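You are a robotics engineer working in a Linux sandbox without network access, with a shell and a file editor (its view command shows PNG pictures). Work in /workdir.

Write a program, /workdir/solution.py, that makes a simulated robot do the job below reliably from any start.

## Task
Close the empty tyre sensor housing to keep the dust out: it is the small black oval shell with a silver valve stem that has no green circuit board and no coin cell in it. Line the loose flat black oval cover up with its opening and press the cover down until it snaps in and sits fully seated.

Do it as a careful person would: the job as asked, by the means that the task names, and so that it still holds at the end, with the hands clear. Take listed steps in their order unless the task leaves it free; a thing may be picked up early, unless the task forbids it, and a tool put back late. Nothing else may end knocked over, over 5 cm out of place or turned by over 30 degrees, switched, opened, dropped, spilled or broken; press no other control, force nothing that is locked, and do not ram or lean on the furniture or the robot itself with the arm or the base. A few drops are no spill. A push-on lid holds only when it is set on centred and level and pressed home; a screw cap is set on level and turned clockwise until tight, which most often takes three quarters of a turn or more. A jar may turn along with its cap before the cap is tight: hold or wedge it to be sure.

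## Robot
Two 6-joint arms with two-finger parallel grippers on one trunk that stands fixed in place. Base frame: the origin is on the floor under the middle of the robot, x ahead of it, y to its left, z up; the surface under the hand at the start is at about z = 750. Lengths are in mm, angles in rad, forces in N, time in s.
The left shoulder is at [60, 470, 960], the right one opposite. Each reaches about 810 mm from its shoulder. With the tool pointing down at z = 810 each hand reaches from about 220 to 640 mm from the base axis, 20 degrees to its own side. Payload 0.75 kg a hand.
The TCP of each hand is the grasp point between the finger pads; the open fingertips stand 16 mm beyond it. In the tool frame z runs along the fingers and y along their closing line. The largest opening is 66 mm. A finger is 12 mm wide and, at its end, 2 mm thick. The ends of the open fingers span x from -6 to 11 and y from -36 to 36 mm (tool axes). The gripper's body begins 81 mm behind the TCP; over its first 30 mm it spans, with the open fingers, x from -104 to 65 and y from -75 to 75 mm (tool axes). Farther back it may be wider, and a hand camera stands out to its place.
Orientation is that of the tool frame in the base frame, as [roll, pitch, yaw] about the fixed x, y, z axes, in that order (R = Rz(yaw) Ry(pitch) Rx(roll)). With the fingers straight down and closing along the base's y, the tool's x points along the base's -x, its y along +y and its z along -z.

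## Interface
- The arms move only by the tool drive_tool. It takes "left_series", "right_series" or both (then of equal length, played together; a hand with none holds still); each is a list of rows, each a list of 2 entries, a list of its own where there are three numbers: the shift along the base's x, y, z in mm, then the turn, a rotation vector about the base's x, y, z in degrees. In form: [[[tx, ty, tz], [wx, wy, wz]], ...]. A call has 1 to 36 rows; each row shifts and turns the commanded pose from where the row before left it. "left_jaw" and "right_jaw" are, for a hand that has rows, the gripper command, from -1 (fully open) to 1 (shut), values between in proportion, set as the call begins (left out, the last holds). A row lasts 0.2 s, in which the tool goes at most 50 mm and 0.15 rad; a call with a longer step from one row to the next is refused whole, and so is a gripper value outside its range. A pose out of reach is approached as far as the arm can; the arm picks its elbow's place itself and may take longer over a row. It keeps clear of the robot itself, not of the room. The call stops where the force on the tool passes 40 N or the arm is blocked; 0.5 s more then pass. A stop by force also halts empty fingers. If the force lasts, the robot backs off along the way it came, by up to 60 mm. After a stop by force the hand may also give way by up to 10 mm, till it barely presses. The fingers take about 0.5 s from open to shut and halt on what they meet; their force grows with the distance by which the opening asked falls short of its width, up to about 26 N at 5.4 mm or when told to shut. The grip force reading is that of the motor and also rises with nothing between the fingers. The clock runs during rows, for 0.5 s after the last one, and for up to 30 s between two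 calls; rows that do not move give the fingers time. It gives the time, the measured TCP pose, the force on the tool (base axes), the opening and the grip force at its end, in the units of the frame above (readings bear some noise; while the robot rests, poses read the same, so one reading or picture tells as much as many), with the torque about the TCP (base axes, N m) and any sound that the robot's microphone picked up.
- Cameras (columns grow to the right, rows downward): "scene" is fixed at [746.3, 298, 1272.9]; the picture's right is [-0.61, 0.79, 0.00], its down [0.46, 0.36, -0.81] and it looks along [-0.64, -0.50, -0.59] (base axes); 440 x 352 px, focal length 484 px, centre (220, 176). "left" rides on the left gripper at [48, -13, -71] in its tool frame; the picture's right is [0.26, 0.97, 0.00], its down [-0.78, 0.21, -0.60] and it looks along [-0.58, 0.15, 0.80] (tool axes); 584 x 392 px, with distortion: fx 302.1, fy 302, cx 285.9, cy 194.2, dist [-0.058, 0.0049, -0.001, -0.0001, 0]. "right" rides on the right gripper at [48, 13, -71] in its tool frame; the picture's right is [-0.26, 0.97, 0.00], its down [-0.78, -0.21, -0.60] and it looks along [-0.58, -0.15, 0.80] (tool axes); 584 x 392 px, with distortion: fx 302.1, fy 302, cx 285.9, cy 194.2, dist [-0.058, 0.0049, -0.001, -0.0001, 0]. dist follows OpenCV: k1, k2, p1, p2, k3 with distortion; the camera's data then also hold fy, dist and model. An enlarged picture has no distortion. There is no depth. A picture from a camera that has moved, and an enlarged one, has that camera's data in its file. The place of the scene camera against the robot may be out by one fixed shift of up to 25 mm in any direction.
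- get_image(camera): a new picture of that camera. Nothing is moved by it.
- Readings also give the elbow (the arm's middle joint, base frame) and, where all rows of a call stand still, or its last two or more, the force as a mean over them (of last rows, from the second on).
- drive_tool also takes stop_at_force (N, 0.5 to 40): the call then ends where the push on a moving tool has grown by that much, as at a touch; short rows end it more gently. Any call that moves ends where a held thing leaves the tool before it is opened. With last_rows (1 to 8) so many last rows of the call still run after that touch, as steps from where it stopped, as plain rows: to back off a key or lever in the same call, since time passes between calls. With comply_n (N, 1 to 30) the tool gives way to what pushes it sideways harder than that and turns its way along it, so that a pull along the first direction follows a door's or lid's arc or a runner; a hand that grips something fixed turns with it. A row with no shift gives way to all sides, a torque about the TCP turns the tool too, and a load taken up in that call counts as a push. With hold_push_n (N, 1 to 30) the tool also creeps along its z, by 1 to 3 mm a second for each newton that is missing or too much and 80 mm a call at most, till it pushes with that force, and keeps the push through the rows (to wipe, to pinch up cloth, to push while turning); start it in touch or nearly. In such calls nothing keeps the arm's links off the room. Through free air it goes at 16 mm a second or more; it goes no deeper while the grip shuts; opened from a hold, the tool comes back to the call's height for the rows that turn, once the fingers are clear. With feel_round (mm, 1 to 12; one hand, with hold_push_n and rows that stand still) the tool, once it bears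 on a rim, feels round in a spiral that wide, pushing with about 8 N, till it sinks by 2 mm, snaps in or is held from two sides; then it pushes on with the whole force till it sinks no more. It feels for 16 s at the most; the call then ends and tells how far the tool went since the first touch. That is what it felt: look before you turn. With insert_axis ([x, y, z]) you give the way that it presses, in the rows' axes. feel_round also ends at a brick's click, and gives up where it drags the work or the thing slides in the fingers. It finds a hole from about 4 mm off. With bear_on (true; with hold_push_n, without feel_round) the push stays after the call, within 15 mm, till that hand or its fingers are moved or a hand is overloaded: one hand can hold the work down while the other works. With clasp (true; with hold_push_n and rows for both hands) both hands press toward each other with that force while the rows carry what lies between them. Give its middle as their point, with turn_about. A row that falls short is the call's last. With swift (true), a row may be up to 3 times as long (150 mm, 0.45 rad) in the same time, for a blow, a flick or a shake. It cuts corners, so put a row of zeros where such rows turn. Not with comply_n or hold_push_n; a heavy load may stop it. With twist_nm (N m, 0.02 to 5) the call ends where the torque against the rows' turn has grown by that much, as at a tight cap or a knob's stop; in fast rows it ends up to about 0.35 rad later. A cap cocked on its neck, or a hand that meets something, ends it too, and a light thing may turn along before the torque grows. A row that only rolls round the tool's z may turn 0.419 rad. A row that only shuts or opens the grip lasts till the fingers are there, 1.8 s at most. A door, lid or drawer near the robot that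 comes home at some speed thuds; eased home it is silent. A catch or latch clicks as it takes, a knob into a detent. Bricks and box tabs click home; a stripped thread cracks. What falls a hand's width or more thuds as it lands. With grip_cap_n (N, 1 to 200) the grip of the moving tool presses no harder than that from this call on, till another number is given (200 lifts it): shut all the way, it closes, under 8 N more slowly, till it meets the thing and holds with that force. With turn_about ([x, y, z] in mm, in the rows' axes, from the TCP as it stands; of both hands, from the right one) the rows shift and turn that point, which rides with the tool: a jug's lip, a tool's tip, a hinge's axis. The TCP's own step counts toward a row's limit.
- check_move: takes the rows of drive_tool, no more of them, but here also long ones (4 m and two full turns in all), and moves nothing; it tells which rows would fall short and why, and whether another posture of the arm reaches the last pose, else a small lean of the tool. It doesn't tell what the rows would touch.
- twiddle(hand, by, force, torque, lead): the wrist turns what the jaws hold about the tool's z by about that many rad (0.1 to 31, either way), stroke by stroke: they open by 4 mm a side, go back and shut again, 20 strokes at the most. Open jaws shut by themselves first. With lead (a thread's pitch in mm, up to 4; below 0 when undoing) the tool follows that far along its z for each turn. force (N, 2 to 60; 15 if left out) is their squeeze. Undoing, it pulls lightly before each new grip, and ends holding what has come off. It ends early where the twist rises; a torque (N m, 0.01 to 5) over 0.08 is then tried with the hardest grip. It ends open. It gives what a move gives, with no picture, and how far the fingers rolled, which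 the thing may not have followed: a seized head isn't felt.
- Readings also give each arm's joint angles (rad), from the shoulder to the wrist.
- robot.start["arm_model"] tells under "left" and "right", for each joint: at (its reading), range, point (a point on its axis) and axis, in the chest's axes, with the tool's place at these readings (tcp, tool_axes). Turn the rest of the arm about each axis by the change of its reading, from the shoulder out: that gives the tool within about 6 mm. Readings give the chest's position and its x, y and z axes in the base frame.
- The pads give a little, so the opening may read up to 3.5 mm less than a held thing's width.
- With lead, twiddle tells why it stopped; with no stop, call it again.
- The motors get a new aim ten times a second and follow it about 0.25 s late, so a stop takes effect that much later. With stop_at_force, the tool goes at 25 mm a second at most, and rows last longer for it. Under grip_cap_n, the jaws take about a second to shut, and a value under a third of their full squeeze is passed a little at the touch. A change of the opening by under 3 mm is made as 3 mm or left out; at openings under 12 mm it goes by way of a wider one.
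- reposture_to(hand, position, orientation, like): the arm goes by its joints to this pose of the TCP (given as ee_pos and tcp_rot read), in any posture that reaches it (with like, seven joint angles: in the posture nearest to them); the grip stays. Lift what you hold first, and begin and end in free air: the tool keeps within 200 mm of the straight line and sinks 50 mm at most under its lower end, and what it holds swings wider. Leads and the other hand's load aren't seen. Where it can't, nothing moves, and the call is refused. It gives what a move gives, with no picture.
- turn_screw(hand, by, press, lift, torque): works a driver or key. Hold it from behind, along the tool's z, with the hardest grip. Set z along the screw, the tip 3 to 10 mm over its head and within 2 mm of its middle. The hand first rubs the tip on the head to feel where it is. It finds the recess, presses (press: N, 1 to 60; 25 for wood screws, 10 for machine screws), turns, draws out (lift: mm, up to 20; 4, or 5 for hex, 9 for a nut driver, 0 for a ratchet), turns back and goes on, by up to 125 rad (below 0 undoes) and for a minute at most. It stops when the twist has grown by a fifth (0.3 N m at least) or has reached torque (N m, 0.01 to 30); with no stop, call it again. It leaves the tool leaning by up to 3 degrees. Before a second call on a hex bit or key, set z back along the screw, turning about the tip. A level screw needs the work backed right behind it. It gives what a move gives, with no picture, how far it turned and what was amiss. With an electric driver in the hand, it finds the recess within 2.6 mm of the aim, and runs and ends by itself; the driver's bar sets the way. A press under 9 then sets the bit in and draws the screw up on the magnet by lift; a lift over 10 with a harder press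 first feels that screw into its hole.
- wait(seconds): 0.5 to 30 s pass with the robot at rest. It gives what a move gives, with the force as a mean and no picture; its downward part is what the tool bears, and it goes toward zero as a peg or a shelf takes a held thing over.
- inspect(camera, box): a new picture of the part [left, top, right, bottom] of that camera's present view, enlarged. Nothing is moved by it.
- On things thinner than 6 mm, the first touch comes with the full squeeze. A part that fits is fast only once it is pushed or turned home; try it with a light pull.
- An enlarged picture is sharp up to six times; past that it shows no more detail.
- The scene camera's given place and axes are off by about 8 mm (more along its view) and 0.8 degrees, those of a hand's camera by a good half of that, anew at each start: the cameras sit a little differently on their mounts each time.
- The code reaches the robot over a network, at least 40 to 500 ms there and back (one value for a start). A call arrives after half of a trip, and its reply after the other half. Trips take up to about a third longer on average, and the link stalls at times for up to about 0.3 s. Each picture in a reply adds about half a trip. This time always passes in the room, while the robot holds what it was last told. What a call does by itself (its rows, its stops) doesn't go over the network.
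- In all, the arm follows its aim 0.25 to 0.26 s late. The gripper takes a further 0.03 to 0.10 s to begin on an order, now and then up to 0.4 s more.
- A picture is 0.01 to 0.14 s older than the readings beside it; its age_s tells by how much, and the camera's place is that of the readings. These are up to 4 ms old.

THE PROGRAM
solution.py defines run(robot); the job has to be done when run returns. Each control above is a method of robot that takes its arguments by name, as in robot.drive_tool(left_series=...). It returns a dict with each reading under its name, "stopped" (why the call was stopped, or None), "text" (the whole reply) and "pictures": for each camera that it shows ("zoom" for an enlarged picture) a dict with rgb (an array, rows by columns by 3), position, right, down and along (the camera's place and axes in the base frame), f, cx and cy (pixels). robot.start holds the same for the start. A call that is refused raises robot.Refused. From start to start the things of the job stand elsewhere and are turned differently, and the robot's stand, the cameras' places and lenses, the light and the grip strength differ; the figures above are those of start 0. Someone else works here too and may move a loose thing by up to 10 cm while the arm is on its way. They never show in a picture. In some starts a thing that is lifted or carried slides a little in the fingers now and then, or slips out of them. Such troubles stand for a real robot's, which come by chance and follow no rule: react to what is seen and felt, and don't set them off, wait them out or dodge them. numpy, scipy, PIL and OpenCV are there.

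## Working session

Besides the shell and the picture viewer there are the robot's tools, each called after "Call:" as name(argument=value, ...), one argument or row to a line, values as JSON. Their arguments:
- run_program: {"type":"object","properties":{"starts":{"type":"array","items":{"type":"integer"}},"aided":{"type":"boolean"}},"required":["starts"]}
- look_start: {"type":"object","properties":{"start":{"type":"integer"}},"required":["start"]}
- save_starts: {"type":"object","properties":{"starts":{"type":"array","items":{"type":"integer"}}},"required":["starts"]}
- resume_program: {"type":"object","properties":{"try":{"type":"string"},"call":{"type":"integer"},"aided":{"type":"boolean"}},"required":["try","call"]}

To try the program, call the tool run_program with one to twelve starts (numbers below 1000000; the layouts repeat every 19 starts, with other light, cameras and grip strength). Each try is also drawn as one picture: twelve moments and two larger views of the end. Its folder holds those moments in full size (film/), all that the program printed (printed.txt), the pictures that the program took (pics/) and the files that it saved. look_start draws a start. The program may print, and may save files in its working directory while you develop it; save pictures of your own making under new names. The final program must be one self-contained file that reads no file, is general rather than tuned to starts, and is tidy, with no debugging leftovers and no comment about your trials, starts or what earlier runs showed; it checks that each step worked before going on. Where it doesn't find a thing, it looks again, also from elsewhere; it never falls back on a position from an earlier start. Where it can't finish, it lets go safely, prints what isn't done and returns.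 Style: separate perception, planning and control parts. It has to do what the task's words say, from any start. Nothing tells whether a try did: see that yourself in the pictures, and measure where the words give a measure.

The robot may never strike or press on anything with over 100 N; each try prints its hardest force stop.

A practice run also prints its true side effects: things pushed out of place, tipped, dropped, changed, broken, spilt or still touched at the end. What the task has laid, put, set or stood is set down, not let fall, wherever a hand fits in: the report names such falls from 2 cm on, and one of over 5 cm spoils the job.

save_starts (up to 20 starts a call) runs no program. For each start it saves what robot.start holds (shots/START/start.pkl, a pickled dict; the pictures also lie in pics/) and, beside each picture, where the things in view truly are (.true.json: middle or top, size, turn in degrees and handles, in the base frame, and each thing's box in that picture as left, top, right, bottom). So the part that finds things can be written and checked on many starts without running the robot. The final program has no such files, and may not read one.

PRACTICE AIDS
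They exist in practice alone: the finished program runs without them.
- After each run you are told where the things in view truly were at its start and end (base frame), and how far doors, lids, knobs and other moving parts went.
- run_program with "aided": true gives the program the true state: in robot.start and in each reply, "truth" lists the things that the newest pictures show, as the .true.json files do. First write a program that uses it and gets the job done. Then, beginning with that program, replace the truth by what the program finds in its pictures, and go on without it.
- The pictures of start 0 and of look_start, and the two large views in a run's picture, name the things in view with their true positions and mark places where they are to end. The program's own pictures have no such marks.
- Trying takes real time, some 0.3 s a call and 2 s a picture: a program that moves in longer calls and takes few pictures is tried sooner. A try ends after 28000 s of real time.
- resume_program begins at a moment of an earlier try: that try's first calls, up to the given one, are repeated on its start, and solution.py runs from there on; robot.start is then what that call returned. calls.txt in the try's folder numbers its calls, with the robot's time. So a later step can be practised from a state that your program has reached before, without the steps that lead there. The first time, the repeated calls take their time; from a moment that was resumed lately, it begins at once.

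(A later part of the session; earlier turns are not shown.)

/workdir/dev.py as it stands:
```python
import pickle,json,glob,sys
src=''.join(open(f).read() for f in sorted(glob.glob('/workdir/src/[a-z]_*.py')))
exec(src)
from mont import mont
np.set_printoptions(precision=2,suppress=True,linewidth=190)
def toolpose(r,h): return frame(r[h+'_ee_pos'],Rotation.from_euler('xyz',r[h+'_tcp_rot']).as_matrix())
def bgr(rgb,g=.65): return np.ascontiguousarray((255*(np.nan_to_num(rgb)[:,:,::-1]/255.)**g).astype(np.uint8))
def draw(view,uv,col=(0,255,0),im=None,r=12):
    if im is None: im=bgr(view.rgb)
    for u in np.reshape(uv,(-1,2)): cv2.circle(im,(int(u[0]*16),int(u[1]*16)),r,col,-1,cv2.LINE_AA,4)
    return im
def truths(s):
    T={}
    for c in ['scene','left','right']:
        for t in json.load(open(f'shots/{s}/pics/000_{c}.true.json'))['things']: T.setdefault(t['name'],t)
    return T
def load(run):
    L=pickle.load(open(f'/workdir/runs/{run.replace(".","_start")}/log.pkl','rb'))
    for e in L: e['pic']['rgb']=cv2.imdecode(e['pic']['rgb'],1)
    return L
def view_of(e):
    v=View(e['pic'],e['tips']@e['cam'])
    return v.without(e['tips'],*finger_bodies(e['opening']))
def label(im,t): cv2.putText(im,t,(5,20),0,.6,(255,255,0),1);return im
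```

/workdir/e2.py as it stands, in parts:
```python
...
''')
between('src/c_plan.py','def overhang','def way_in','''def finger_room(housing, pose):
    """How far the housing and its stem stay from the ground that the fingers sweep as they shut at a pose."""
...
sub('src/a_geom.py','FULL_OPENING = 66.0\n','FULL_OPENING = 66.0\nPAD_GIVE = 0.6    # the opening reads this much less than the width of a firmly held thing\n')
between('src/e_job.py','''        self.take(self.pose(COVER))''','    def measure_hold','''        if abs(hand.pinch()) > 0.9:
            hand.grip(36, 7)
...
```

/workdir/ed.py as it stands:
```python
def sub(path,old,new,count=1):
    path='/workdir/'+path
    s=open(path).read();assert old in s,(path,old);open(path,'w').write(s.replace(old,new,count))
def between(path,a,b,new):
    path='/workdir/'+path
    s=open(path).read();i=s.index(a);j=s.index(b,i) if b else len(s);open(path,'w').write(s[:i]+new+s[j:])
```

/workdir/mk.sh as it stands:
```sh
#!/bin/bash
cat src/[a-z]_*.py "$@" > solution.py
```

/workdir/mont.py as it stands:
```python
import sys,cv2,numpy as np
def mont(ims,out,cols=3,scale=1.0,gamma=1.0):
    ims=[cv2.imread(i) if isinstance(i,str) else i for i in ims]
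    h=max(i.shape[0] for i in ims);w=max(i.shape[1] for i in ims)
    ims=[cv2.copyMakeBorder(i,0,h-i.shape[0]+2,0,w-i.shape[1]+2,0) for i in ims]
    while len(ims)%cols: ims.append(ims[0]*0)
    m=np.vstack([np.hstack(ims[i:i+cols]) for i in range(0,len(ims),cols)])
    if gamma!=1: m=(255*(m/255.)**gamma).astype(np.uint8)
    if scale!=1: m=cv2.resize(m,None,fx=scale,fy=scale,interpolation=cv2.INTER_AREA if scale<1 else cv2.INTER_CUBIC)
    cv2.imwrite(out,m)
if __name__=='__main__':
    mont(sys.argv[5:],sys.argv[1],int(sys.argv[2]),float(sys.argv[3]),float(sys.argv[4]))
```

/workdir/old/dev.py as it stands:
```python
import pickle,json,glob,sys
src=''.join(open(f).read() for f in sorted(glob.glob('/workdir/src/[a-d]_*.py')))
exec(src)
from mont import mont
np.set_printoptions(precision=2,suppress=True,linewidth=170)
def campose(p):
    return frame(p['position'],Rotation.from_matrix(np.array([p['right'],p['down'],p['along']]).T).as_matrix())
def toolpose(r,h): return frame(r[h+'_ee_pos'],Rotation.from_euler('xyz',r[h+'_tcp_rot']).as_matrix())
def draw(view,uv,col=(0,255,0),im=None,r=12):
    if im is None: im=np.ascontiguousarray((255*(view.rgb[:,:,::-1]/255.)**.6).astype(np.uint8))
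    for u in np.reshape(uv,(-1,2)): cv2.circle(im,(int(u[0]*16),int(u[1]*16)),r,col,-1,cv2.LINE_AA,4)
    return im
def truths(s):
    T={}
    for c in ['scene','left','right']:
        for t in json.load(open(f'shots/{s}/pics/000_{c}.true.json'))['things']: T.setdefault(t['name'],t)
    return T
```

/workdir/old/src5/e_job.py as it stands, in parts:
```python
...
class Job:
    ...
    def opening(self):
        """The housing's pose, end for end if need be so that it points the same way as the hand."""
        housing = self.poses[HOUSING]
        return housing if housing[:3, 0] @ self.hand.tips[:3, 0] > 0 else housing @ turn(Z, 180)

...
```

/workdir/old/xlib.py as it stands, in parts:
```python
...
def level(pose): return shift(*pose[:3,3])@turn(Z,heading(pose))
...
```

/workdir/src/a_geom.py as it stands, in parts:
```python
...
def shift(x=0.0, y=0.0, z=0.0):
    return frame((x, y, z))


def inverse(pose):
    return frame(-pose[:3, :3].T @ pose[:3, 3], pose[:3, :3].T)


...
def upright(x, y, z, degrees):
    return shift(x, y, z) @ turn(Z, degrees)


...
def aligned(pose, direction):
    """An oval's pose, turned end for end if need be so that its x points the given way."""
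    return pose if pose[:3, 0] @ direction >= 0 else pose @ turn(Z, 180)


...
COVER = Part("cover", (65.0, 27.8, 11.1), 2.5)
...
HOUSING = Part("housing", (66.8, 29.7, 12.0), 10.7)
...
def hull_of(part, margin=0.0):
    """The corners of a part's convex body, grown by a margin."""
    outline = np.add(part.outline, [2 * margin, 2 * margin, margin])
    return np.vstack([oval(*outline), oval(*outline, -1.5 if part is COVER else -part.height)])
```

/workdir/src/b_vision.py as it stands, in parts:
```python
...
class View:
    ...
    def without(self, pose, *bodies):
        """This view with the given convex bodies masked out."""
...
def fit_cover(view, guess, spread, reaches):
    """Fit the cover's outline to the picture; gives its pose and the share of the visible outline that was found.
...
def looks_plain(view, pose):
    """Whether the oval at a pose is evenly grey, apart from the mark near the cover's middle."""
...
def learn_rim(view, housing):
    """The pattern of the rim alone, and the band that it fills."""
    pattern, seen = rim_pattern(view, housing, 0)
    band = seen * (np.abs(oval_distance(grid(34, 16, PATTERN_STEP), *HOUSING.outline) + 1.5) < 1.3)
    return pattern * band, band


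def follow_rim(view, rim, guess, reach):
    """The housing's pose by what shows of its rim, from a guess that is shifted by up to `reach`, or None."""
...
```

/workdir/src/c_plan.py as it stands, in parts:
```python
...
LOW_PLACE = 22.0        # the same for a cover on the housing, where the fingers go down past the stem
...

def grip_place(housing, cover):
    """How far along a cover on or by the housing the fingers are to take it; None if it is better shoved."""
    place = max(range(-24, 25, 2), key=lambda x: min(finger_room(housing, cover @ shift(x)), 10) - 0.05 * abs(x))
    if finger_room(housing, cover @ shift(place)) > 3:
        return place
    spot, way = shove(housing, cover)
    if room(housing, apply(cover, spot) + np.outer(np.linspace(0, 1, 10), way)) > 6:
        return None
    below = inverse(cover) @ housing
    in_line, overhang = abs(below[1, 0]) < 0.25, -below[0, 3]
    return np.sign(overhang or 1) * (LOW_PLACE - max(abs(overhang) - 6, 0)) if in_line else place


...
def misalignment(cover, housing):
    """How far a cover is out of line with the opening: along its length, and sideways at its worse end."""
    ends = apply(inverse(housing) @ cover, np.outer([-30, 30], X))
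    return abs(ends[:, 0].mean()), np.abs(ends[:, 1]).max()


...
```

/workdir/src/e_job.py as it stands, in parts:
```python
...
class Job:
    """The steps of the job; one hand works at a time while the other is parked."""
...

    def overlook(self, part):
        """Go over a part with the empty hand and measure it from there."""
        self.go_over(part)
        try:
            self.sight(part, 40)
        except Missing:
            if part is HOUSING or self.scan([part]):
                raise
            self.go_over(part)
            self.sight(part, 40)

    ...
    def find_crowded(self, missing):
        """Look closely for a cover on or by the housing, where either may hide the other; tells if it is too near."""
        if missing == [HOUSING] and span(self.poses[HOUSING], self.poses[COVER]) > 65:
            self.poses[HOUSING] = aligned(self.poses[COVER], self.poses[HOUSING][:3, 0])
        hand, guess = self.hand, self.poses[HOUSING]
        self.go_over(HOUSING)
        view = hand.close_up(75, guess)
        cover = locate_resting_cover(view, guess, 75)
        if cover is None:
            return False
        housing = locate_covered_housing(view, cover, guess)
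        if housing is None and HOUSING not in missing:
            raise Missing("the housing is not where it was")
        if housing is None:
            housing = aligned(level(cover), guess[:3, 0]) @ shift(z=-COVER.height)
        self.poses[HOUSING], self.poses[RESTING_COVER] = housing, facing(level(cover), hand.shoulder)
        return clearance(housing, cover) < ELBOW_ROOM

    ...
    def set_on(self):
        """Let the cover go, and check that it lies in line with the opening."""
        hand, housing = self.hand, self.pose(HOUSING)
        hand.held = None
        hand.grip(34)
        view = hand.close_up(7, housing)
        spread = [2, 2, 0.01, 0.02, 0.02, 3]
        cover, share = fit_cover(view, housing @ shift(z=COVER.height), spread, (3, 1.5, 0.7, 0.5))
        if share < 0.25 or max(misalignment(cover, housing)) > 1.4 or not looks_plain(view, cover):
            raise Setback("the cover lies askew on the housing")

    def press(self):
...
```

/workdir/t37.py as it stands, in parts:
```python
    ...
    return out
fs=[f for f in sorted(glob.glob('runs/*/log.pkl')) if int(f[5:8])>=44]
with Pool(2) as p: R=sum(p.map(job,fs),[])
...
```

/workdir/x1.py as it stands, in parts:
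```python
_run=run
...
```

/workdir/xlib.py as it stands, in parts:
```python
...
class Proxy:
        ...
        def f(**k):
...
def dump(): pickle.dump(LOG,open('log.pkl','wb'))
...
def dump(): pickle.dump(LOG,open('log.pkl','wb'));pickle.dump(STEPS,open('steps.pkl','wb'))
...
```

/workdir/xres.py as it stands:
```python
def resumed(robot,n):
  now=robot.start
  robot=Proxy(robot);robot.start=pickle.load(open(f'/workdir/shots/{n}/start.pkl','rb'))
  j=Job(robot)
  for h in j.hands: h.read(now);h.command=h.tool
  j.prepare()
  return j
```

```bash
cd /workdir; cat > t38.py <<'EOF'
from dev import *
from multiprocessing import Pool
def job(f):
    run=f.split('/')[1].replace('_start','.')
    out=[]
    try: L=pickle.load(open(f,'rb'))
    except Exception as ex: return out
    for i,e in enumerate(L):
        if not e['tag'].startswith('set_on') or 'housing' not in e.get('poses',{}): continue
        k=next((k for k in range(i,-1,-1) if L[k]['held'] is None and L[k]['tag'].startswith(('overlook','slide')) and any(n=='housing' for n,_ in L[k]['fits'])),None)
        if k is None: continue
        for x in(e,L[k]):
            if x['pic']['rgb'].ndim<3: x['pic']['rgb']=cv2.imdecode(x['pic']['rgb'],1)
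        rim=learn_rim(view_of(L[k]),L[k]['fits'][-1][1])
        v=view_of(e);H=e['poses']['housing'];h=aligned(H,e['tips'][:3,0])
        c,s=fit_cover(v,h@shift(z=2.5),[2,2,.01,.02,.02,3],(3,1.5,.7,.5))
        r=[]
        for m in(0,0.3):
            H2=follow_rim(v.without(c,hull_of(COVER,m)),rim,H,3)
            r+=[np.nan]*2 if H2 is None else list((inverse(aligned(H2,e['tips'][:3,0]))@c)[:2,3])
        out.append((run+':'+str(i),s,*(inverse(h)@c)[:2,3],misalignment(c,h)[1],*r))
    return out
fs=[f for f in sorted(glob.glob('runs/*/log.pkl')) if int(f[5:8])>=44]
with Pool(2) as p: R=sum(p.map(job,fs),[])
print(len(R))
for r in R:
    if abs(r[2])>.95 or r[4]>1.2 or not np.isnan(r[5:]).all(): print(r[0],np.array(r[1:5]),np.array(r[5:]))
EOF
time python3 t38.py
```

```text
142
044.0:54 [ 0.76 -0.8   0.22  0.53] [  nan   nan -0.68 -0.  ]
044.14:43 [ 0.68 -0.34 -0.27  0.44] [-0.43 -0.42 -0.43 -0.29]
045.1:37 [ 0.68 -0.27 -0.01  0.19] [-0.28  0.04 -0.29 -0.12]
045.16:45 [ 0.65 -0.08 -0.57  0.9 ] [  nan   nan -0.01 -0.35]
045.18:37 [ 0.69 -0.52 -0.34  0.35] [-0.62 -0.45   nan   nan]
045.3:63 [ 0.63 -1.17  1.37  1.62] [-1.3   1.2  -1.28  1.13]
045.5:35 [ 0.7  -0.88  0.54  0.59] [-1.06  0.41 -1.    0.36]
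045.6:53 [0.49 0.86 0.   0.17] [ 3.56 -0.66  3.76 -0.48]
045.9:38 [ 0.63 -0.29 -0.05  0.47] [-0.32 -0.1  -0.36 -0.17]
046.100:16 [ 0.82 -1.04  0.64  0.75] [-1.04  0.59 -0.92  0.53]
046.102:31 [ 0.61 -0.87 -0.23  0.24] [-0.71 -0.17 -0.66 -0.24]
046.103:29 [ 0.84 -0.69  0.06  0.18] [-0.68  0.02 -0.66 -0.09]
046.104:55 [ 0.64 -0.29 -0.07  0.39] [-0.21 -0.32 -0.23 -0.16]
046.107:31 [ 0.68 -0.88 -0.29  0.77] [-0.64 -0.34 -0.64 -0.29]
046.109:47 [ 0.89  0.08 -0.53  0.6 ] [0.08 0.03  nan  nan]
046.110:27 [ 0.82 -1.06  0.17  0.37] [-0.97  0.04 -0.92 -0.08]
046.111:40 [ 0.57  0.11 -0.18  1.22] [-0.01 -0.17 -0.01 -0.13]
047.22:22 [ 0.67 -0.47 -0.05  0.29] [-0.43 -0.09 -0.42 -0.16]
047.5:16 [ 0.71 -0.91  0.32  0.32] [-0.9   0.35 -0.82  0.33]
048.112:27 [ 0.71 -0.47  0.37  0.4 ] [-0.45  0.09 -0.47  0.09]
048.113:22 [ 0.66 -0.11 -0.15  0.27] [ 1.48 -0.91   nan   nan]
048.114:22 [ 0.69 -1.09 -0.02  0.02] [  nan   nan -1.06 -0.05]
048.116:55 [ 0.71 -0.65  0.22  0.25] [  nan   nan -0.45  0.28]
048.117:27 [ 0.69 -0.14 -0.15  0.36] [-0.21 -0.13 -0.23 -0.01]
048.118:55 [ 0.51 -0.35  0.03  0.32] [-0.62 -0.23 -0.57 -0.3 ]
048.119:16 [ 0.74 -0.61  0.66  0.87] [-0.63  0.7  -0.56  0.53]
048.120:43 [ 0.71  0.03 -0.25  0.33] [-0.51 -0.03 -0.5  -0.05]
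048.121:34 [ 0.78 -0.38 -0.06  0.25] [-0.5  -0.19 -0.51 -0.2 ]
048.122:129 [ 0.88 -0.75  0.15  0.37] [-0.66  0.17 -0.66  0.07]
048.123:22 [ 0.7  -0.54 -0.43  0.65] [-0.71 -0.78 -0.49 -0.96]
049.140:54 [ 0.31 -1.19 -0.23  0.35] [-1.34 -0.02 -1.31 -0.06]
049.146:26 [ 0.66 -0.92  0.28  0.38] [-0.62  0.13 -0.5   0.11]
049.159:49 [ 0.49  0.18 -0.1   0.18] [ 0.28 -0.53  0.13 -0.44]
049.163:44 [ 0.92 -0.03 -0.05  1.34] [nan nan nan nan]
049.164:46 [ 0.76 -0.67  0.24  0.31] [-0.75  0.02 -0.72 -0.11]
049.165:40 [ 0.64 -0.79 -0.07  0.41] [-0.82 -0.02 -0.71 -0.04]
050.0:92 [ 0.72 -0.63  0.19  0.93] [-0.73 -0.02 -0.67  0.01]
050.1:42 [ 0.75 -0.07 -0.04  0.11] [-0.06 -0.05 -0.13 -0.08]
050.14:52 [ 0.87 -0.06 -0.22  0.41] [-0.12 -0.45 -0.09 -0.32]
050.3:163 [ 0.67 -0.45  0.44  0.44] [-0.39  0.23 -0.37  0.26]
050.4:46 [ 0.64 -0.75  0.05  0.41] [-0.95 -0.22 -0.98 -0.21]
050.5:45 [ 0.64 -0.8   0.13  0.42] [-0.72  0.17 -0.67  0.13]
050.6:93 [ 0.77 -0.83 -0.04  0.05] [-1.12  0.29 -1.02 -0.02]
050.8:99 [ 0.83 -0.75  0.21  0.37] [-0.58  0.34 -0.58  0.27]
050.9:122 [ 0.67 -0.69 -0.05  0.08] [  nan   nan -0.77 -0.24]
051.0:247 [ 0.67 -0.65  0.14  0.32] [-0.65 -0.1  -0.61 -0.08]
051.1:49 [ 0.85 -0.29 -0.41  0.49] [-0.4  -0.01 -0.41 -0.07]
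051.14:47 [ 0.68  0.38 -0.32  0.49] [ 0.3  -0.09  0.17 -0.17]
051.16:40 [ 0.69 -0.62 -0.19  0.44] [  nan   nan -0.65 -0.32]
051.18:54 [ 0.56 -0.43  0.12  0.15] [ 1.51 -0.85  1.56 -0.88]
051.3:59 [ 0.69 -0.53  0.32  0.47] [-0.4   0.22 -0.4   0.22]
051.8:318 [ 0.81 -1.09 -0.05  0.33] [-0.96 -0.08 -0.89 -0.06]
051.9:120 [ 0.3  -2.81  0.16  0.16] [-2.84  0.27 -2.83  0.26]
051.9:252 [ 0.33 -2.84  0.    1.34] [-2.94 -0.05 -2.94  0.01]
051.9:329 [ 0.62 -0.35  0.02  0.08] [-0.34  0.02 -0.33 -0.13]
052.1:67 [ 0.66 -0.03  0.12  0.26] [-0.02  0.16 -0.08  0.07]
052.14:52 [ 0.31 -2.14  0.08  0.61] [-2.13  0.05 -2.15  0.06]
052.14:126 [ 0.66 -0.54 -0.21  0.44] [-0.56 -0.27 -0.55 -0.16]
052.18:180 [ 0.51  0.35 -0.23  0.3 ] [ 0.27 -0.23   nan   nan]
052.8:173 [ 0.8  -0.14  0.5   0.81] [-0.19  0.45 -0.25  0.44]
052.9:95 [ 0.62 -0.35 -0.23  0.33] [  nan   nan -0.34 -0.26]
054.201:31 [ 0.93 -0.39 -0.12  0.18] [ 1.64 -0.09   nan   nan]
054.202:33 [ 0.53 -0.3  -0.14  0.24] [-0.44 -0.15 -0.42 -0.2 ]
054.212:23 [ 0.68 -0.35 -0.07  0.35] [-0.22 -0.44 -0.36 -0.22]
054.213:24 [ 0.57 -0.35 -0.31  0.48] [  nan   nan -0.37 -0.29]
054.214:16 [ 0.57 -0.64  0.03  0.32] [-0.32  0.06 -0.33  0.04]
054.215:35 [ 0.52  0.97 -0.28  0.51] [ 3.74 -0.7   3.86 -0.6 ]
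054.216:37 [ 0.8  -0.11  0.35  0.69] [-0.17  0.48 -0.09  0.46]
054.217:44 [ 0.86 -0.82  0.22  0.28] [-0.67  0.23 -0.67  0.15]
057.235:36 [ 0.69 -1.15 -0.09  0.12] [-0.97 -0.1  -0.92 -0.1 ]
058.12:41 [ 0.85 -0.85 -0.06  0.15] [-0.81  0.04 -0.75  0.02]
058.17:79 [ 0.82 -1.2  -0.22  0.29] [-0.45 -0.58 -0.57 -0.39]
058.7:69 [ 0.73 -0.42  0.76  1.75] [nan nan nan nan]
059.10:16 [ 0.77 -2.55 -1.94  2.42] [-2.61 -1.96 -2.6  -1.92]
059.10:89 [ 0.75 -0.5  -0.5   1.48] [-0.52 -0.61 -0.62 -0.55]
059.24:16 [ 0.72 -0.7   0.2   2.41] [-0.77  0.2  -0.75  0.18]
059.29:17 [ 0.79 -0.61 -0.44  1.83] [-0.57 -0.44 -0.58 -0.42]
059.43:16 [ 0.85 -0.57  0.72  2.16] [-0.43  0.85 -0.41  0.8 ]
059.48:16 [0.81 0.23 1.5  1.74] [0.69 1.9   nan  nan]
059.5:18 [ 0.75 -3.19  0.41  1.96] [-3.14  0.38 -3.15  0.38]
059.5:85 [ 0.74 -1.31  0.23  2.07] [-0.98  0.36 -0.93  0.35]
059.62:24 [ 0.8  -0.89  0.05  2.76] [-0.9   0.24 -0.9   0.26]
059.67:16 [ 0.65 -0.9  -0.05  1.57] [nan nan nan nan]
061.7:67 [ 0.72 -0.93  0.56  1.25] [nan nan nan nan]
064.309:43 [ 0.82 -0.84  0.62  0.7 ] [-0.8   0.53 -0.69  0.39]
065.309:21 [ 0.66 -0.86  0.08  0.96] [-0.81  0.25 -0.7   0.16]
065.312:28 [0.84 0.05 0.22 0.4 ] [-0.05  0.29 -0.17  0.25]
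065.313:25 [ 0.57 -0.54 -0.36  0.4 ] [-0.41 -0.58 -0.45 -0.37]
065.316:32 [ 0.78 -0.7  -0.06  0.3 ] [-0.72 -0.08 -0.7  -0.1 ]
065.318:32 [ 0.78 -0.64 -0.35  0.5 ] [-0.69 -0.41 -0.67 -0.3 ]
065.319:28 [ 0.86 -0.58  0.56  0.75] [-0.7   0.4  -0.64  0.23]
065.320:25 [ 0.61 -0.3  -0.03  0.63] [  nan   nan -0.33 -0.18]
065.321:29 [ 0.66  0.07 -0.68  0.77] [ 0.07 -0.72   nan   nan]
066.325:36 [ 0.69 -0.56 -0.2   0.71] [  nan   nan -0.4  -0.21]
066.328:16 [ 0.79 -1.05  0.14  0.2 ] [-1.06  0.25 -0.9   0.14]
066.330:31 [ 0.78 -0.51  0.06  0.18] [-0.64 -0.05 -0.66 -0.08]
066.333:25 [ 0.79 -0.77 -0.23  0.46] [-1.09 -0.48 -1.1  -0.47]
066.334:32 [ 0.91 -0.75  0.15  0.54] [-0.8   0.2  -0.86  0.14]
066.336:27 [ 0.77 -0.69  0.54  0.64] [-0.09  0.25 -0.16  0.21]
066.344:50 [ 0.5   1.14 -0.18  1.09] [nan nan nan nan]
066.348:26 [0.66 0.19 0.25 0.42] [1.36 0.81 2.24 0.92]
066.355:26 [ 0.78 -0.72  0.08  0.22] [-0.15  0.04 -0.19  0.03]
066.367:21 [ 0.89 -1.83 -0.51  0.6 ] [-1.7  -0.58 -1.67 -0.54]
066.386:29 [ 0.69 -0.25 -0.03  0.08] [  nan   nan -0.48  0.17]
067.111:35 [ 0.56 -0.8  -0.18  0.2 ] [-0.8  -0.07 -0.65 -0.18]
067.122:26 [ 0.76  0.19 -0.33  0.5 ] [  nan   nan -0.03 -0.02]
067.336:27 [ 0.63 -0.26  0.13  0.18] [-0.09 -0.14 -0.19 -0.1 ]
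067.344:39 [ 0.61 -0.57 -0.32  0.85] [ 2.33 -1.82   nan   nan]
067.367:40 [ 0.67 -1.28  0.23  0.3 ] [nan nan nan nan]
067.443:24 [ 0.75 -1.02 -0.48  0.52] [nan nan nan nan]
real	0m9.706s
user	0m12.848s
sys	0m3.568s
```

```bash
cd /workdir; cat xres.py x14.py; sed -n 92,104p runs/066_start367/calls.txt | cut -c1-160; ls shots
```

```text
def resumed(robot,n):
  now=robot.start
  robot=Proxy(robot);robot.start=pickle.load(open(f'/workdir/shots/{n}/start.pkl','rb'))
  j=Job(robot)
  for h in j.hands: h.read(now);h.command=h.tool
  j.prepare()
  return j
_run=run

def run(robot):
  try:
    j=resumed(robot,7)
    j.home=upright(470,16,760.7,31)
    j.poses[HOUSING]=upright(482.5,-88.8,762,-151.8)
    j.poses[COVER]=upright(350,-79,752.5,90)
    Job.prepare=lambda s:None
    globals()['Job']=lambda r:j
    _run(j.robot)
  except Exception as e: print(traceback.format_exc())
  finally: dump()
92 110.0 s drive_tool
93 111.2 s drive_tool
94 112.3 s drive_tool
95 113.6 s drive_tool
96 114.9 s drive_tool
97 115.8 s reposture_to
98 116.9 s drive_tool
99 117.9 s reposture_to
100 119.4 s drive_tool
101 122.7 s drive_tool
102 122.9 s get_image
103 123.3 s inspect
104 123.9 s inspect
0
1
10
11
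12
13
14
15
16
17
18
2
235
3
4
5
6
7
8
9
```

Call:
save_starts(
  starts=[367],
)

```text
shots/367: start.pkl, pics/000_scene.true.json, pics/000_right.true.json, pics/000_left.true.json
```

```bash
cd /workdir; cat > e3.py <<'EOF'
from ed import *
sub('src/e_job.py','''        spread = [2, 2, 0.01, 0.02, 0.02, 3]
        cover, share = fit_cover(view, housing @ shift(z=COVER.height), spread, (3, 1.5, 0.7, 0.5))
        if share < 0.25 or max(misalignment(cover, housing)) > 1.4 or not looks_plain(view, cover):
''','''        spread = [2, 2, 0.01, 0.02, 0.02, 3]
        cover, share = fit_cover(view, housing @ shift(z=COVER.height), spread, (3, 1.5, 0.7, 0.5))
        along, across = misalignment(cover, housing)
        if share < 0.25 or along > 1.55 or across > 1.4 or not looks_plain(view, cover):
''')
sub('src/e_job.py','''            housing = aligned(level(cover), guess[:3, 0]) @ shift(z=-COVER.height)
''','''            housing = aligned(hidden_housing(cover), guess[:3, 0])
''')
sub('src/c_plan.py','''def grip_place(''','''def hidden_housing(cover):
    """Where a housing lies that the cover hides: right under it, or toward its end that has sunk into the opening."""
    return level(cover) @ shift(-20 * cover[2, 0], 0, -COVER.height)


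def grip_place(''')
EOF
python3 e3.py; cat > x14.py <<'EOF'

def run(robot):
  try:
    j=resumed(robot,367)
    j.home=upright(381,-32,760.7,93)
    j.poses[HOUSING]=upright(369.3,-12,761,-86.7)
    j.poses[COVER]=upright(400,153,752.5,90)
    Job.prepare=lambda s:None
    globals()['Job']=lambda r:j
    _p=j.persist
    j.persist=lambda s,n:_p(s,min(n,3))
    _run(j.robot)
  except Exception as e: print(traceback.format_exc())
  finally: dump()
EOF
./mk.sh xlib.py xres.py x14.py
```

```text
(no output)
```

Call:
resume_program(
  try="066_start367",
  call=101,
  aided=true,
)

```text
start 367: the program ran to its end; ended at 130 s after 6 calls; force stops 0; side effects: none; picture: runs/069_start367/film.png
truly, at the start (base frame, mm): empty sensor housing middle [364.0, -33.0, 763.0], turned 93.0 degrees; valve nut middle [351.0, -31.0, 764.0], turned to 0.0 degrees (shut 0.0, open 720.0); sensor cover middle [400.0, 150.0, 751.0], turned -90.0 degrees; spares box lid middle [620.0, 226.0, 898.0], turned to -0.0 degrees (shut 0.0, open 150.0); old coin cell middle [600.0, -106.0, 753.0], turned -77.0 degrees; sensor board middle [606.0, -131.0, 753.0], turned -77.0 degrees; zip bag flap middle [626.0, -6.0, 752.0], turned to -0.0 degrees (shut 0.0, open 120.0); spares box middle [622.0, 234.0, 825.0], turned -21.0 degrees; zip bag middle [637.0, -20.0, 753.0], turned -90.0 degrees; new coin cell middle [649.0, -35.0, 753.0], turned 28.0 degrees; zip bag flap middle [666.0, -107.0, 752.0], turned to -0.0 degrees (shut 0.0, open 120.0); new coin cell middle [684.0, -87.0, 755.0], turned -66.0 degrees; zip bag middle [675.0, -121.0, 753.0], turned -90.0 degrees; zip bag middle [699.0, -73.0, 755.0], turned -90.0 degrees; new coin cell middle [688.0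, -134.0, 753.0], turned -132.0 degrees; thread spool middle [664.0, 218.0, 774.0], turned -90.0 degrees
truly, at the end (base frame, mm): empty sensor housing middle [351.0, -17.0, 763.0], turned 92.0 degrees; lamp switch middle [283.0, 636.0, 786.0], slid to 12.0 (shut 0.0, open 12.0); nail brush middle [490.0, 480.0, 767.0], turned -115.0 degrees; bare sensor board middle [522.0, -497.0, 753.0], turned -95.0 degrees; tester button middle [550.0, -543.0, 774.0], slid to -0.0 (shut 0.0, open 2.0); spares box lid middle [620.0, 226.0, 898.0], turned to -0.0 degrees (shut 0.0, open 150.0); new coin cell middle [511.0, -602.0, 753.0], turned -50.0 degrees; spares box middle [622.0, 234.0, 825.0], turned -21.0 degrees; valve nut middle [338.0, -14.0, 764.0], turned to 0.0 degrees (shut 0.0, open 720.0); sensor cover middle [370.0, -19.0, 759.0], turned -88.0 degrees; cell tester middle [600.0, -535.0, 764.0], turned -90.0 degrees; sponge middle [565.0, 620.0, 766.0]; reader switch middle [559.0, -630.0, 777.0], slid to 0.0 (shut 0.0, open 12.0)
truly, parts that move: valve nut turns from 0 (shut) to 720 (open) degrees: 0 at the start, 0 to 0 on the way, 0 at the end; spares box lid turns from 0 (shut) to 150 (open) degrees: -0 at the start, -0 to -0 on the way, -0 at the end; zip bag flap turns from 0 (shut) to 120 (open) degrees: -0 at the start, -0 to -0 on the way, -0 at the end; zip bag flap turns from 0 (shut) to 120 (open) degrees: -0 at the start, -0 to -0 on the way, -0 at the end; zip bag flap turns from 0 (shut) to 120 (open) degrees: -0 at the start, -0 to -0 on the way, -0 at the end; zip bag flap turns from 0 (shut) to 120 (open) degrees: -0 at the start, -0 to -0 on the way, -0 at the end; valve nut turns from 0 (shut) to 720 (open) degrees: 0 at the start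, 0 to 0 on the way, 0 at the end; valve nut turns from 0 (shut) to 720 (open) degrees: 0 at the start, 0 to 0 on the way, 0 at the end
Traceback (most recent call last):
  File "solution.py", line 1559, in run
    _run(j.robot)
    ^^^^
NameError: name '_run' is not defined. Did you mean: 'run'?
```

```bash
cd /workdir; sed -i '1s/^/_run=run/' x14.py; ./mk.sh xlib.py xres.py x14.py
```

```text
(no output)
```

Call:
resume_program(
  try="066_start367",
  call=101,
  aided=true,
)

```text
start 367: the program ran to its end; ended at 776 s after 588 calls; force stops 0; side effects: none; picture: runs/070_start367/film.png
truly, at the start (base frame, mm): empty sensor housing middle [364.0, -33.0, 763.0], turned 93.0 degrees; valve nut middle [351.0, -31.0, 764.0], turned to 0.0 degrees (shut 0.0, open 720.0); sensor cover middle [400.0, 150.0, 751.0], turned -90.0 degrees; spares box lid middle [620.0, 226.0, 898.0], turned to -0.0 degrees (shut 0.0, open 150.0); old coin cell middle [600.0, -106.0, 753.0], turned -77.0 degrees; sensor board middle [606.0, -131.0, 753.0], turned -77.0 degrees; zip bag flap middle [626.0, -6.0, 752.0], turned to -0.0 degrees (shut 0.0, open 120.0); spares box middle [622.0, 234.0, 825.0], turned -21.0 degrees; zip bag middle [637.0, -20.0, 753.0], turned -90.0 degrees; new coin cell middle [649.0, -35.0, 753.0], turned 28.0 degrees; zip bag flap middle [666.0, -107.0, 752.0], turned to -0.0 degrees (shut 0.0, open 120.0); new coin cell middle [684.0, -87.0, 755.0], turned -66.0 degrees; zip bag middle [675.0, -121.0, 753.0], turned -90.0 degrees; zip bag middle [699.0, -73.0, 755.0], turned -90.0 degrees; new coin cell middle [688.0, -134.0, 753.0], turned -132.0 degrees; thread spool middle [664.0, 218.0, 774.0], turned -90.0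 degrees
truly, at the end (base frame, mm): empty sensor housing middle [330.0, 77.0, 763.0], turned 117.0 degrees; lamp switch middle [283.0, 636.0, 786.0], slid to 12.0 (shut 0.0, open 12.0); nail brush middle [490.0, 480.0, 767.0], turned -115.0 degrees; bare sensor board middle [522.0, -497.0, 753.0], turned -95.0 degrees; valve nut middle [317.0, 75.0, 764.0], turned to -0.0 degrees (shut 0.0, open 720.0); sensor cover middle [351.0, 79.0, 759.0], turned -64.0 degrees; tester button middle [550.0, -543.0, 774.0], slid to -0.0 (shut 0.0, open 2.0); spares box lid middle [620.0, 226.0, 898.0], turned to -0.0 degrees (shut 0.0, open 150.0); new coin cell middle [511.0, -602.0, 753.0], turned -50.0 degrees; spares box middle [622.0, 234.0, 825.0], turned -21.0 degrees; cell tester middle [600.0, -535.0, 764.0], turned -90.0 degrees; sponge middle [565.0, 620.0, 766.0]; reader switch middle [559.0, -630.0, 777.0], slid to 0.0 (shut 0.0, open 12.0)
truly, parts that move: valve nut turns from 0 (shut) to 720 (open) degrees: 0 at the start, 0 to 0 on the way, -0 at the end; spares box lid turns from 0 (shut) to 150 (open) degrees: -0 at the start, -0 to -0 on the way, -0 at the end; zip bag flap turns from 0 (shut) to 120 (open) degrees: -0 at the start, -0 to -0 on the way, -0 at the end; zip bag flap turns from 0 (shut) to 120 (open) degrees: -0 at the start, -0 to -0 on the way, -0 at the end; tester button slides from 0 (shut) to 2 (open) mm: -0 at the start, -0 to -0 on the way, -0 at the end; reader switch slides from 0 (shut) to 12 (open) mm: 0 at the start, 0 to 0 on the way, 0 at the end; lamp switch slides from 0 (shut) to 12 (open) mm: 12 at the start, 12 to 12 on the way, 12 at the end; zip bag flap turns from 0 (shut) to 120 (open) degrees: -0 at the start, -0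 to -0 on the way, -0 at the end
Setback: the cover lies too near the housing.
Setback: the housing was not found.
Setback: the left arm stopped in row 5 (left hand): the held thing left the tool; the commanded pose is now the measured one.
Not done: the cover is not snapped into the housing.
```

```bash
cd /workdir; d=$(ls -d runs/*_start367 | tail -1); echo $d; grep -v "scan<survey" $d/dbg.txt | grep -v "^    travel" | cut -c1-170 | head -70
```

```text
runs/070_start367
      truth housing [351.0, -17.0, 763.0] 92.0 0 [750.0, 776.0]
      truth r cover [370.0, -19.0, 759.0] -88.0 10 [751.0, 766.0]
[50] c74 l find_crowded<take_ cove mark rel [-51.05   6.04 -89.82 -17.64  10.7   -1.57] abs [360.7 -17.4 764. ] 90.0 [-18.    9.9]
[50] c74 l find_crowded<take_ hous 7/34 rel [ -46.04   16.49  -86.99    0.24    2.77 -164.55] abs [349.9 -13.  766.8] -71.4 [-1.8  0.7]
[51] c76 l separate<take_stoc cove mark rel [  4.79   1.53 -79.19 -16.14   6.28   1.32] abs [361.7 -16.3 764. ] 90.0 [-18.    9.9]
    grip_place -22.0 [   3.47    0.      2.5    -0.     -0.   -180.  ] -0.8499999999999996
[52] c78 l straddle<take_off< cove mark rel [ 31.93   3.48 -57.34   4.35   1.66   3.54] abs [364.8 -16.1 761.1] 93.0 [-0. 10.]
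[53] c80 l straddle<take_off< cove mark rel [ 30.29   0.65 -32.19 -12.57   1.31  -2.23] abs [367.8 -15.5 758. ] 90.0 [-18.    9.9]
    settle 84 [-0.18  0.87 -1.75  0.58  0.45  0.02]
    touch moved [  1.39  -1.48 -14.78   0.4    0.05  -0.01] z 753.43 [-11.29, 19.71, 5.77]
    touch moved [ 0.23 -0.52  0.   -0.06 -0.11  0.02] z 753.43 [-10.01, 18.19, 8.32]
      truth housing [350.0, -17.0, 763.0] 90.0 0 [750.0, 776.0]
      truth housing [349.0, -17.0, 763.0] 90.0 1 [749.0, 776.0]
    grip 0 -> 29.0 [-0.59 -1.3  -1.02]
      truth housing [349.0, -17.0, 763.0] 91.0 2 [749.0, 777.0]
    grip 0 -> 29.0 [ 0.  -0.1 -0.1]
      truth housing [349.0, -17.0, 763.0] 91.0 2 [748.0, 777.0]
    grip 0 -> 28.5 [ 0.06 -0.46  0.09]
      truth housing [349.0, -16.0, 763.0] 90.0 4 [747.0, 779.0]
      truth housing [349.0, -16.0, 763.0] 90.0 5 [746.0, 779.0]
    grip 0 -> 27.0 [ 0.1 -0.4  0.5]
      truth housing [352.0, -17.0, 796.0] 88.0 7 [778.0, 814.0]
      truth housing [351.0, -16.0, 798.0] 88.0 7 [780.0, 816.0]
      truth housing [351.0, -14.0, 797.0] 88.0 7 [779.0, 815.0]
      truth housing [351.0, -15.0, 800.0] 88.0 7 [782.0, 818.0]
    withdraw 790 [ 0.15 -0.92 37.48 -0.05  0.51 -0.03]
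      truth housing [350.0, 104.0, 802.0] 86.0 6 [784.0, 819.0]
      truth housing [362.0, 101.0, 812.0] 87.0 13 [792.0, 832.0]
      truth housing [358.0, 102.0, 784.0] 87.0 14 [763.0, 804.0]
      truth housing [357.0, 103.0, 781.0] 86.0 14 [761.0, 802.0]
      truth housing [359.0, 102.0, 770.0] 86.0 13 [750.0, 790.0]
    touch moved [  1.42  -1.61 -11.44  -0.4   -0.41  -0.06] z 753.13 [0.77, -0.94, 6.41]
      truth housing [358.0, 104.0, 763.0] 87.0 0 [750.0, 776.0]
    grip 40 -> 39.8 [-0.06  0.8  -2.3 ]
    withdraw 790 [-0.26  0.49 38.96 -0.4   0.18  0.11]
      truth r cover [377.0, 98.0, 759.0] -93.0 9 [752.0, 766.0]
[55] no cover [0.59, 0.42]
[56] no cover [0.38, 0.32]
[57] no cover [0.29, 0.31]
[58] no cover [0.37, 0.39]
[59] no cover [0.6, 0.16]
[61] no cover [0.0, 0.43]
[62] no cover [0.0, 0.0]
[63] no cover [0.5, 0.53]
[65] no cover [0.0, 0.0]
[66] no cover [0.0, 0.0]
[67] no cover [0.17, 0.0]
[68] no cover [0.23, 0.21]
[69] no cover [0.28, 0.3]
[108] c183 l find_crowded<take_ cove mark rel [ -37.71  -14.88 -116.37   -0.59   10.46    0.43] abs [367.3  95.2 761.1] 87.0 [ 0. 10.]
[108] c183 l find_crowded<take_ hous 9/50 rel [ -16.1     2.15  -79.33   -1.78   -2.94 -166.44] abs [351.9 117.5 798.5] -80.0 [ 1.4 -0.9]
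[109] c185 l separate<take_stoc cove mark rel [ -2.71  -0.63 -80.4   -0.51  10.69   0.15] abs [369.4  97.5 761.1] 87.0 [ 0. 10.]
    grip_place -22.0 [   3.47    0.      2.5    -0.     -0.   -180.  ] -0.8500000000000565
[110] c187 l straddle<take_off< cove mark rel [ 22.6   -2.03 -60.83  -0.35  10.17   0.28] abs [370.5  99.3 761.1] 87.0 [ 0. 10.]
[111] c189 l straddle<take_off< cove mark rel [ 22.69  -5.38 -33.85 -17.84  10.61  -1.35] abs [373.4 100.4 758. ] 84.0 [-18.    9.9]
    settle 191 [ 1.02 -0.15 -1.17 -0.24 -0.07 -0.4 ]
    touch moved [ -0.1    0.43 -18.69   0.11  -0.01   0.  ] z 750.71 [0.86, 0.05, 6.42]
    touch moved [-0.1  0.   0.   0.   0.   0. ] z 750.71 [-1.56, 2.83, 9.16]
      truth housing [354.0, 107.0, 763.0] 82.0 2 [749.0, 777.0]
    grip 0 -> 26.8 [-2.62 -1.   -0.2 ]
      truth housing [354.0, 109.0, 763.0] 82.0 2 [748.0, 777.0]
      truth housing [354.0, 109.0, 763.0] 82.0 2 [749.0, 777.0]
    grip 0 -> 24.5 [ 0.27 -0.43 -0.01]
      truth housing [355.0, 109.0, 802.0] 82.0 2 [787.0, 816.0]
      truth housing [354.0, 109.0, 802.0] 82.0 2 [788.0, 816.0]
    withdraw 790 [-0.61 -1.31 39.56 -0.4   0.04 -0.  ]
      truth housing [355.0, 219.0, 805.0] 81.0 2 [791.0, 819.0]
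      truth housing [360.0, 217.0, 806.0] 87.0 3 [791.0, 820.0]
      truth housing [359.0, 219.0, 777.0] 87.0 2 [763.0, 791.0]
      truth housing [359.0, 219.0, 772.0] 87.0 2 [759.0, 786.0]
```

```bash
cd /workdir; cat x13.py; for s in 10 24 29 43 5 62; do echo == $s; grep -A28 "grip_place" runs/059_start$s/dbg.txt | grep "grip\|touch\|settle\|SETBACK" | cut -c1-120 | head -12; done; ls -d runs/06[0-3]*
```

```text
# deliberate misalignment, then press regardless
OFF=[frame()];N=[0];RNG=[None]
_hover=Job.hover
def hover(self,ahead,gap):
    return leaning(hovering(self.pose(HOUSING)@OFF[0]@shift(-ahead),self.hand.held,gap),self.hand.shoulder)
Job.hover=hover
def lined_up(self):
    hand=self.hand
    along,across=_mis0(hand.tips@hand.held,self.pose(HOUSING)@OFF[0])
    return along<0.8 and across<0.6 and abs(hand.tips[2,3]-self.hover(0,RELEASE_GAP)[2,3])<2.5
_mis0=misalignment
Job.lined_up=lined_up
_lu=Job.line_up
def line_up(self):
    if RNG[0] is None: RNG[0]=np.random.default_rng(int(abs(self.home[0,3]*1000)))
    r=RNG[0];N[0]+=1
    if N[0]<=2:
        total=r.uniform(1.6,3.2);share=r.uniform(0,1)
        OFF[0]=upright(r.uniform(-2.5,2.5),r.choice([-1,1])*total*share,0,r.choice([-1,1])*np.degrees(total*(1-share)/30))
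    else: OFF[0]=frame()
    note('OFFSET',to_vector(OFF[0]))
    _lu(self)
Job.line_up=line_up
_so=Job.set_on
def set_on(self):
    try:_so(self)
    except Setback: note('IGNORED')
Job.set_on=set_on
== 10
    grip_place -18.5 [0.  0.  2.5 0.  0.  0. ] -1.5
    settle 156 [0.56 0.07 0.48 0.41 0.05 0.29]
    touch moved [  0.32   0.08 -18.01  -0.06   0.01  -0.23] z 752.76 [1.93, -4.37, 7.19]
    touch moved [-0.1  0.1  0.   0.   0.   0. ] z 752.76 [0.39, -0.76, 9.62]
    grip 0 -> 30.4 [-3.59  0.19 -0.07]
    grip 0 -> 30.4 [ 0.03 -0.   -0.  ]
    grip 0 -> 30.4 [-0.03  0.    0.  ]
    grip 0 -> 30.4 [ 0.03 -0.14 -0.01]
    grip 0 -> 30.0 [-0.14  0.    0.1 ]
    grip 37.0 -> 37.3 [ 1.65 -0.14  0.09]
    settle 178 [-0.99  0.64 -1.69  0.14  0.22  0.29]
    settle 185 [ 0.18 -0.05 -0.15  0.53  0.06  0.06]
== 24
== 29
== 43
== 5
    grip_place -14.524553351295197 [-4.13  3.07 -0.06  0.    0.    2.77] -3.5282465424891623
    settle 157 [ 0.07 -0.89 -1.61 -0.14 -0.19  0.07]
    touch moved [ -0.2   -0.01 -21.5   -0.05  -0.02  -0.06] z 750.2 [0.99, -1.03, 5.99]
    touch moved [ 0.03  0.11 -0.11  0.05 -0.1   0.06] z 750.09 [0.64, -0.94, 9.46]
    grip 0 -> 30.3 [0.05 0.63 0.01]
    grip 0 -> 30.3 [-0.02 -0.02  0.01]
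    grip 0 -> 30.3 [ 0.02  0.14 -0.01]
    grip 0 -> 30.3 [ 0.02 -0.04 -0.  ]
    grip 0 -> 29.9 [-0.01  0.12  0.  ]
    grip 36.9 -> 37.1 [0.02 0.05 0.1 ]
    settle 180 [ 0.15 -0.56  1.71  0.06  0.15 -0.23]
    settle 184 [-0.31  0.87 -0.09  0.7   0.44  0.23]
== 62
runs/060_start7
runs/061_start7
runs/062_start7
runs/063_start300
runs/063_start301
runs/063_start302
runs/063_start303
runs/063_start304
runs/063_start305
runs/063_start306
runs/063_start307
runs/063_start308
runs/063_start309
runs/063_start310
runs/063_start311
```

```bash
cd /workdir; cat > e3.py <<'EOF'
from ed import *
sub('src/c_plan.py','''(LOW_PLACE - max(abs(overhang) - 6, 0)) if''','''(LOW_PLACE - abs(overhang)) if''')
EOF
python3 e3.py; sed -i 's/min(n,3)/min(n,1)/' x14.py; ./mk.sh xlib.py xres.py x14.py; grep -n "LOW_PLACE" old/*.py | head
```

```text
old/final_063.py:562:LOW_PLACE = 22.0        # the same for a cover on the housing, where the fingers go down past the stem
old/final_063.py:636:    return np.sign(overhang or 1) * (LOW_PLACE - max(abs(overhang) - 6, 0)) if in_line else place
old/final_063.py:1360:            self.straddle(SEATED_COVER, LOW_PLACE)
```

Call:
resume_program(
  try="066_start367",
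  call=101,
  aided=true,
)

```text
start 367: the program ran to its end; ended at 287 s after 143 calls; force stops 0; side effects: none; picture: runs/071_start367/film.png
truly, at the start (base frame, mm): empty sensor housing middle [364.0, -33.0, 763.0], turned 93.0 degrees; valve nut middle [351.0, -31.0, 764.0], turned to 0.0 degrees (shut 0.0, open 720.0); sensor cover middle [400.0, 150.0, 751.0], turned -90.0 degrees; spares box lid middle [620.0, 226.0, 898.0], turned to -0.0 degrees (shut 0.0, open 150.0); old coin cell middle [600.0, -106.0, 753.0], turned -77.0 degrees; sensor board middle [606.0, -131.0, 753.0], turned -77.0 degrees; zip bag flap middle [626.0, -6.0, 752.0], turned to -0.0 degrees (shut 0.0, open 120.0); spares box middle [622.0, 234.0, 825.0], turned -21.0 degrees; zip bag middle [637.0, -20.0, 753.0], turned -90.0 degrees; new coin cell middle [649.0, -35.0, 753.0], turned 28.0 degrees; zip bag flap middle [666.0, -107.0, 752.0], turned to -0.0 degrees (shut 0.0, open 120.0); new coin cell middle [684.0, -87.0, 755.0], turned -66.0 degrees; zip bag middle [675.0, -121.0, 753.0], turned -90.0 degrees; zip bag middle [699.0, -73.0, 755.0], turned -90.0 degrees; new coin cell middle [688.0, -134.0, 753.0], turned -132.0 degrees; thread spool middle [664.0, 218.0, 774.0], turned -90.0 degrees
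truly, at the end (base frame, mm): empty sensor housing middle [357.0, -19.0, 763.0], turned 103.0 degrees; lamp switch middle [283.0, 636.0, 786.0], slid to 12.0 (shut 0.0, open 12.0); nail brush middle [490.0, 480.0, 767.0], turned -115.0 degrees; bare sensor board middle [522.0, -497.0, 753.0], turned -95.0 degrees; tester button middle [550.0, -543.0, 774.0], slid to -0.0 (shut 0.0, open 2.0); spares box lid middle [620.0, 226.0, 898.0], turned to -0.0 degrees (shut 0.0, open 150.0); new coin cell middle [511.0, -602.0, 753.0], turned -50.0 degrees; spares box middle [622.0, 234.0, 825.0], turned -21.0 degrees; valve nut middle [344.0, -19.0, 764.0], turned to 0.0 degrees (shut 0.0, open 720.0); cell tester middle [600.0, -535.0, 764.0], turned -90.0 degrees; sensor cover middle [377.0, -19.0, 759.0], turned -77.0 degrees; sponge middle [565.0, 620.0, 766.0]; reader switch middle [559.0, -630.0, 777.0], slid to 0.0 (shut 0.0, open 12.0)
truly, parts that move: valve nut turns from 0 (shut) to 720 (open) degrees: 0 at the start, 0 to 0 on the way, 0 at the end; spares box lid turns from 0 (shut) to 150 (open) degrees: -0 at the start, -0 to -0 on the way, -0 at the end; zip bag flap turns from 0 (shut) to 120 (open) degrees: -0 at the start, -0 to -0 on the way, -0 at the end; zip bag flap turns from 0 (shut) to 120 (open) degrees: -0 at the start, -0 to -0 on the way, -0 at the end; tester button slides from 0 (shut) to 2 (open) mm: -0 at the start, -0 to -0 on the way, -0 at the end; reader switch slides from 0 (shut) to 12 (open) mm: 0 at the start, 0 to 0 on the way, 0 at the end; lamp switch slides from 0 (shut) to 12 (open) mm: 12 at the start, 12 to 12 on the way, 12 at the end; zip bag flap turns from 0 (shut) to 120 (open) degrees: -0 at the start, -0 to -0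 on the way, -0 at the end
Setback: the fingers missed the cover at the housing.
Not done: the cover is not snapped into the housing.
```

```bash
cd /workdir; d=$(ls -d runs/*_start367 | tail -1); echo $d; grep -v "scan<survey" $d/dbg.txt | grep -v "^    travel\|no cover" | cut -c1-170 | head -60
```

```text
runs/071_start367
      truth housing [351.0, -17.0, 763.0] 92.0 0 [750.0, 776.0]
      truth r cover [370.0, -19.0, 759.0] -88.0 10 [751.0, 766.0]
[51] c75 l find_crowded<take_ cove mark rel [-53.54   5.19 -88.46 -18.05  10.93  -1.57] abs [361.2 -17.6 764. ] 90.0 [-18.    9.9]
[51] c75 l find_crowded<take_ hous 8/59 rel [ -69.89   21.67  -96.21   -1.37   -0.67 -164.53] abs [345.6 -34.7 756.2] -71.3 [ 0.1 -0.4]
[52] c77 l separate<take_stoc cove mark rel [  4.13   0.96 -78.27 -15.9    6.52   1.26] abs [362.2 -16.3 764. ] 90.0 [-18.    9.9]
    grip_place -18.527036446661395 [   3.47    0.      2.5    -0.     -0.   -180.  ] -0.8499999999999996
[53] c79 l straddle<take_off< cove mark rel [ 27.18   3.53 -60.45 -13.44   2.26   0.85] abs [365.4 -16.7 758. ] 90.0 [-18.    9.9]
[54] c81 l straddle<take_off< cove mark rel [ 26.34   0.31 -29.74 -13.27   1.98   0.79] abs [367.8 -15.4 758. ] 90.0 [-18.    9.9]
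    settle 85 [0.62 0.02 0.72 0.39 0.18 0.36]
    touch moved [  0.79  -1.22 -15.09   0.29   0.05  -0.12] z 752.94 [-7.65, 12.93, 6.55]
    touch moved [ 0.12 -0.2   0.   -0.   -0.06  0.01] z 752.94 [-7.31, 13.01, 8.17]
      truth housing [349.0, -17.0, 763.0] 90.0 0 [750.0, 776.0]
    grip 0 -> 31.0 [-0.33 -0.95 -0.51]
    grip 0 -> 31.0 [ 0.1 -0.2  0. ]
    grip 0 -> 31.0 [ 0.09 -0.23 -0.01]
    grip 0 -> 30.8 [ 0.4 -0.4  0. ]
    grip 0 -> 30.5 [ 0.21 -0.07  0.01]
    grip 37.5 -> 37.2 [1.72 0.14 0.39]
      truth housing [350.0, -17.0, 763.0] 90.0 0 [750.0, 776.0]
    withdraw 792 [ 2.08 -2.8  38.69 -0.35 -0.28 -0.07]
    settle 110 [ 0.17 -0.65  0.52  0.52  0.45  0.04]
    settle 132 [-0.67  0.03 -0.27  1.1   0.89  0.26]
      truth housing [357.0, -19.0, 763.0] 103.0 0 [750.0, 776.0]
    grip 0 -> 0.0 [-0.05 -0.02  0.29]
    grip 0 -> 0.0 [0.09 0.   0.1 ]
    grip 7.0 -> 6.0 [0.  0.  0.1]
SETBACK the fingers missed the cover at the housing
    withdraw 789 [-1.96  2.17 24.83  0.92  0.55  0.02]
```

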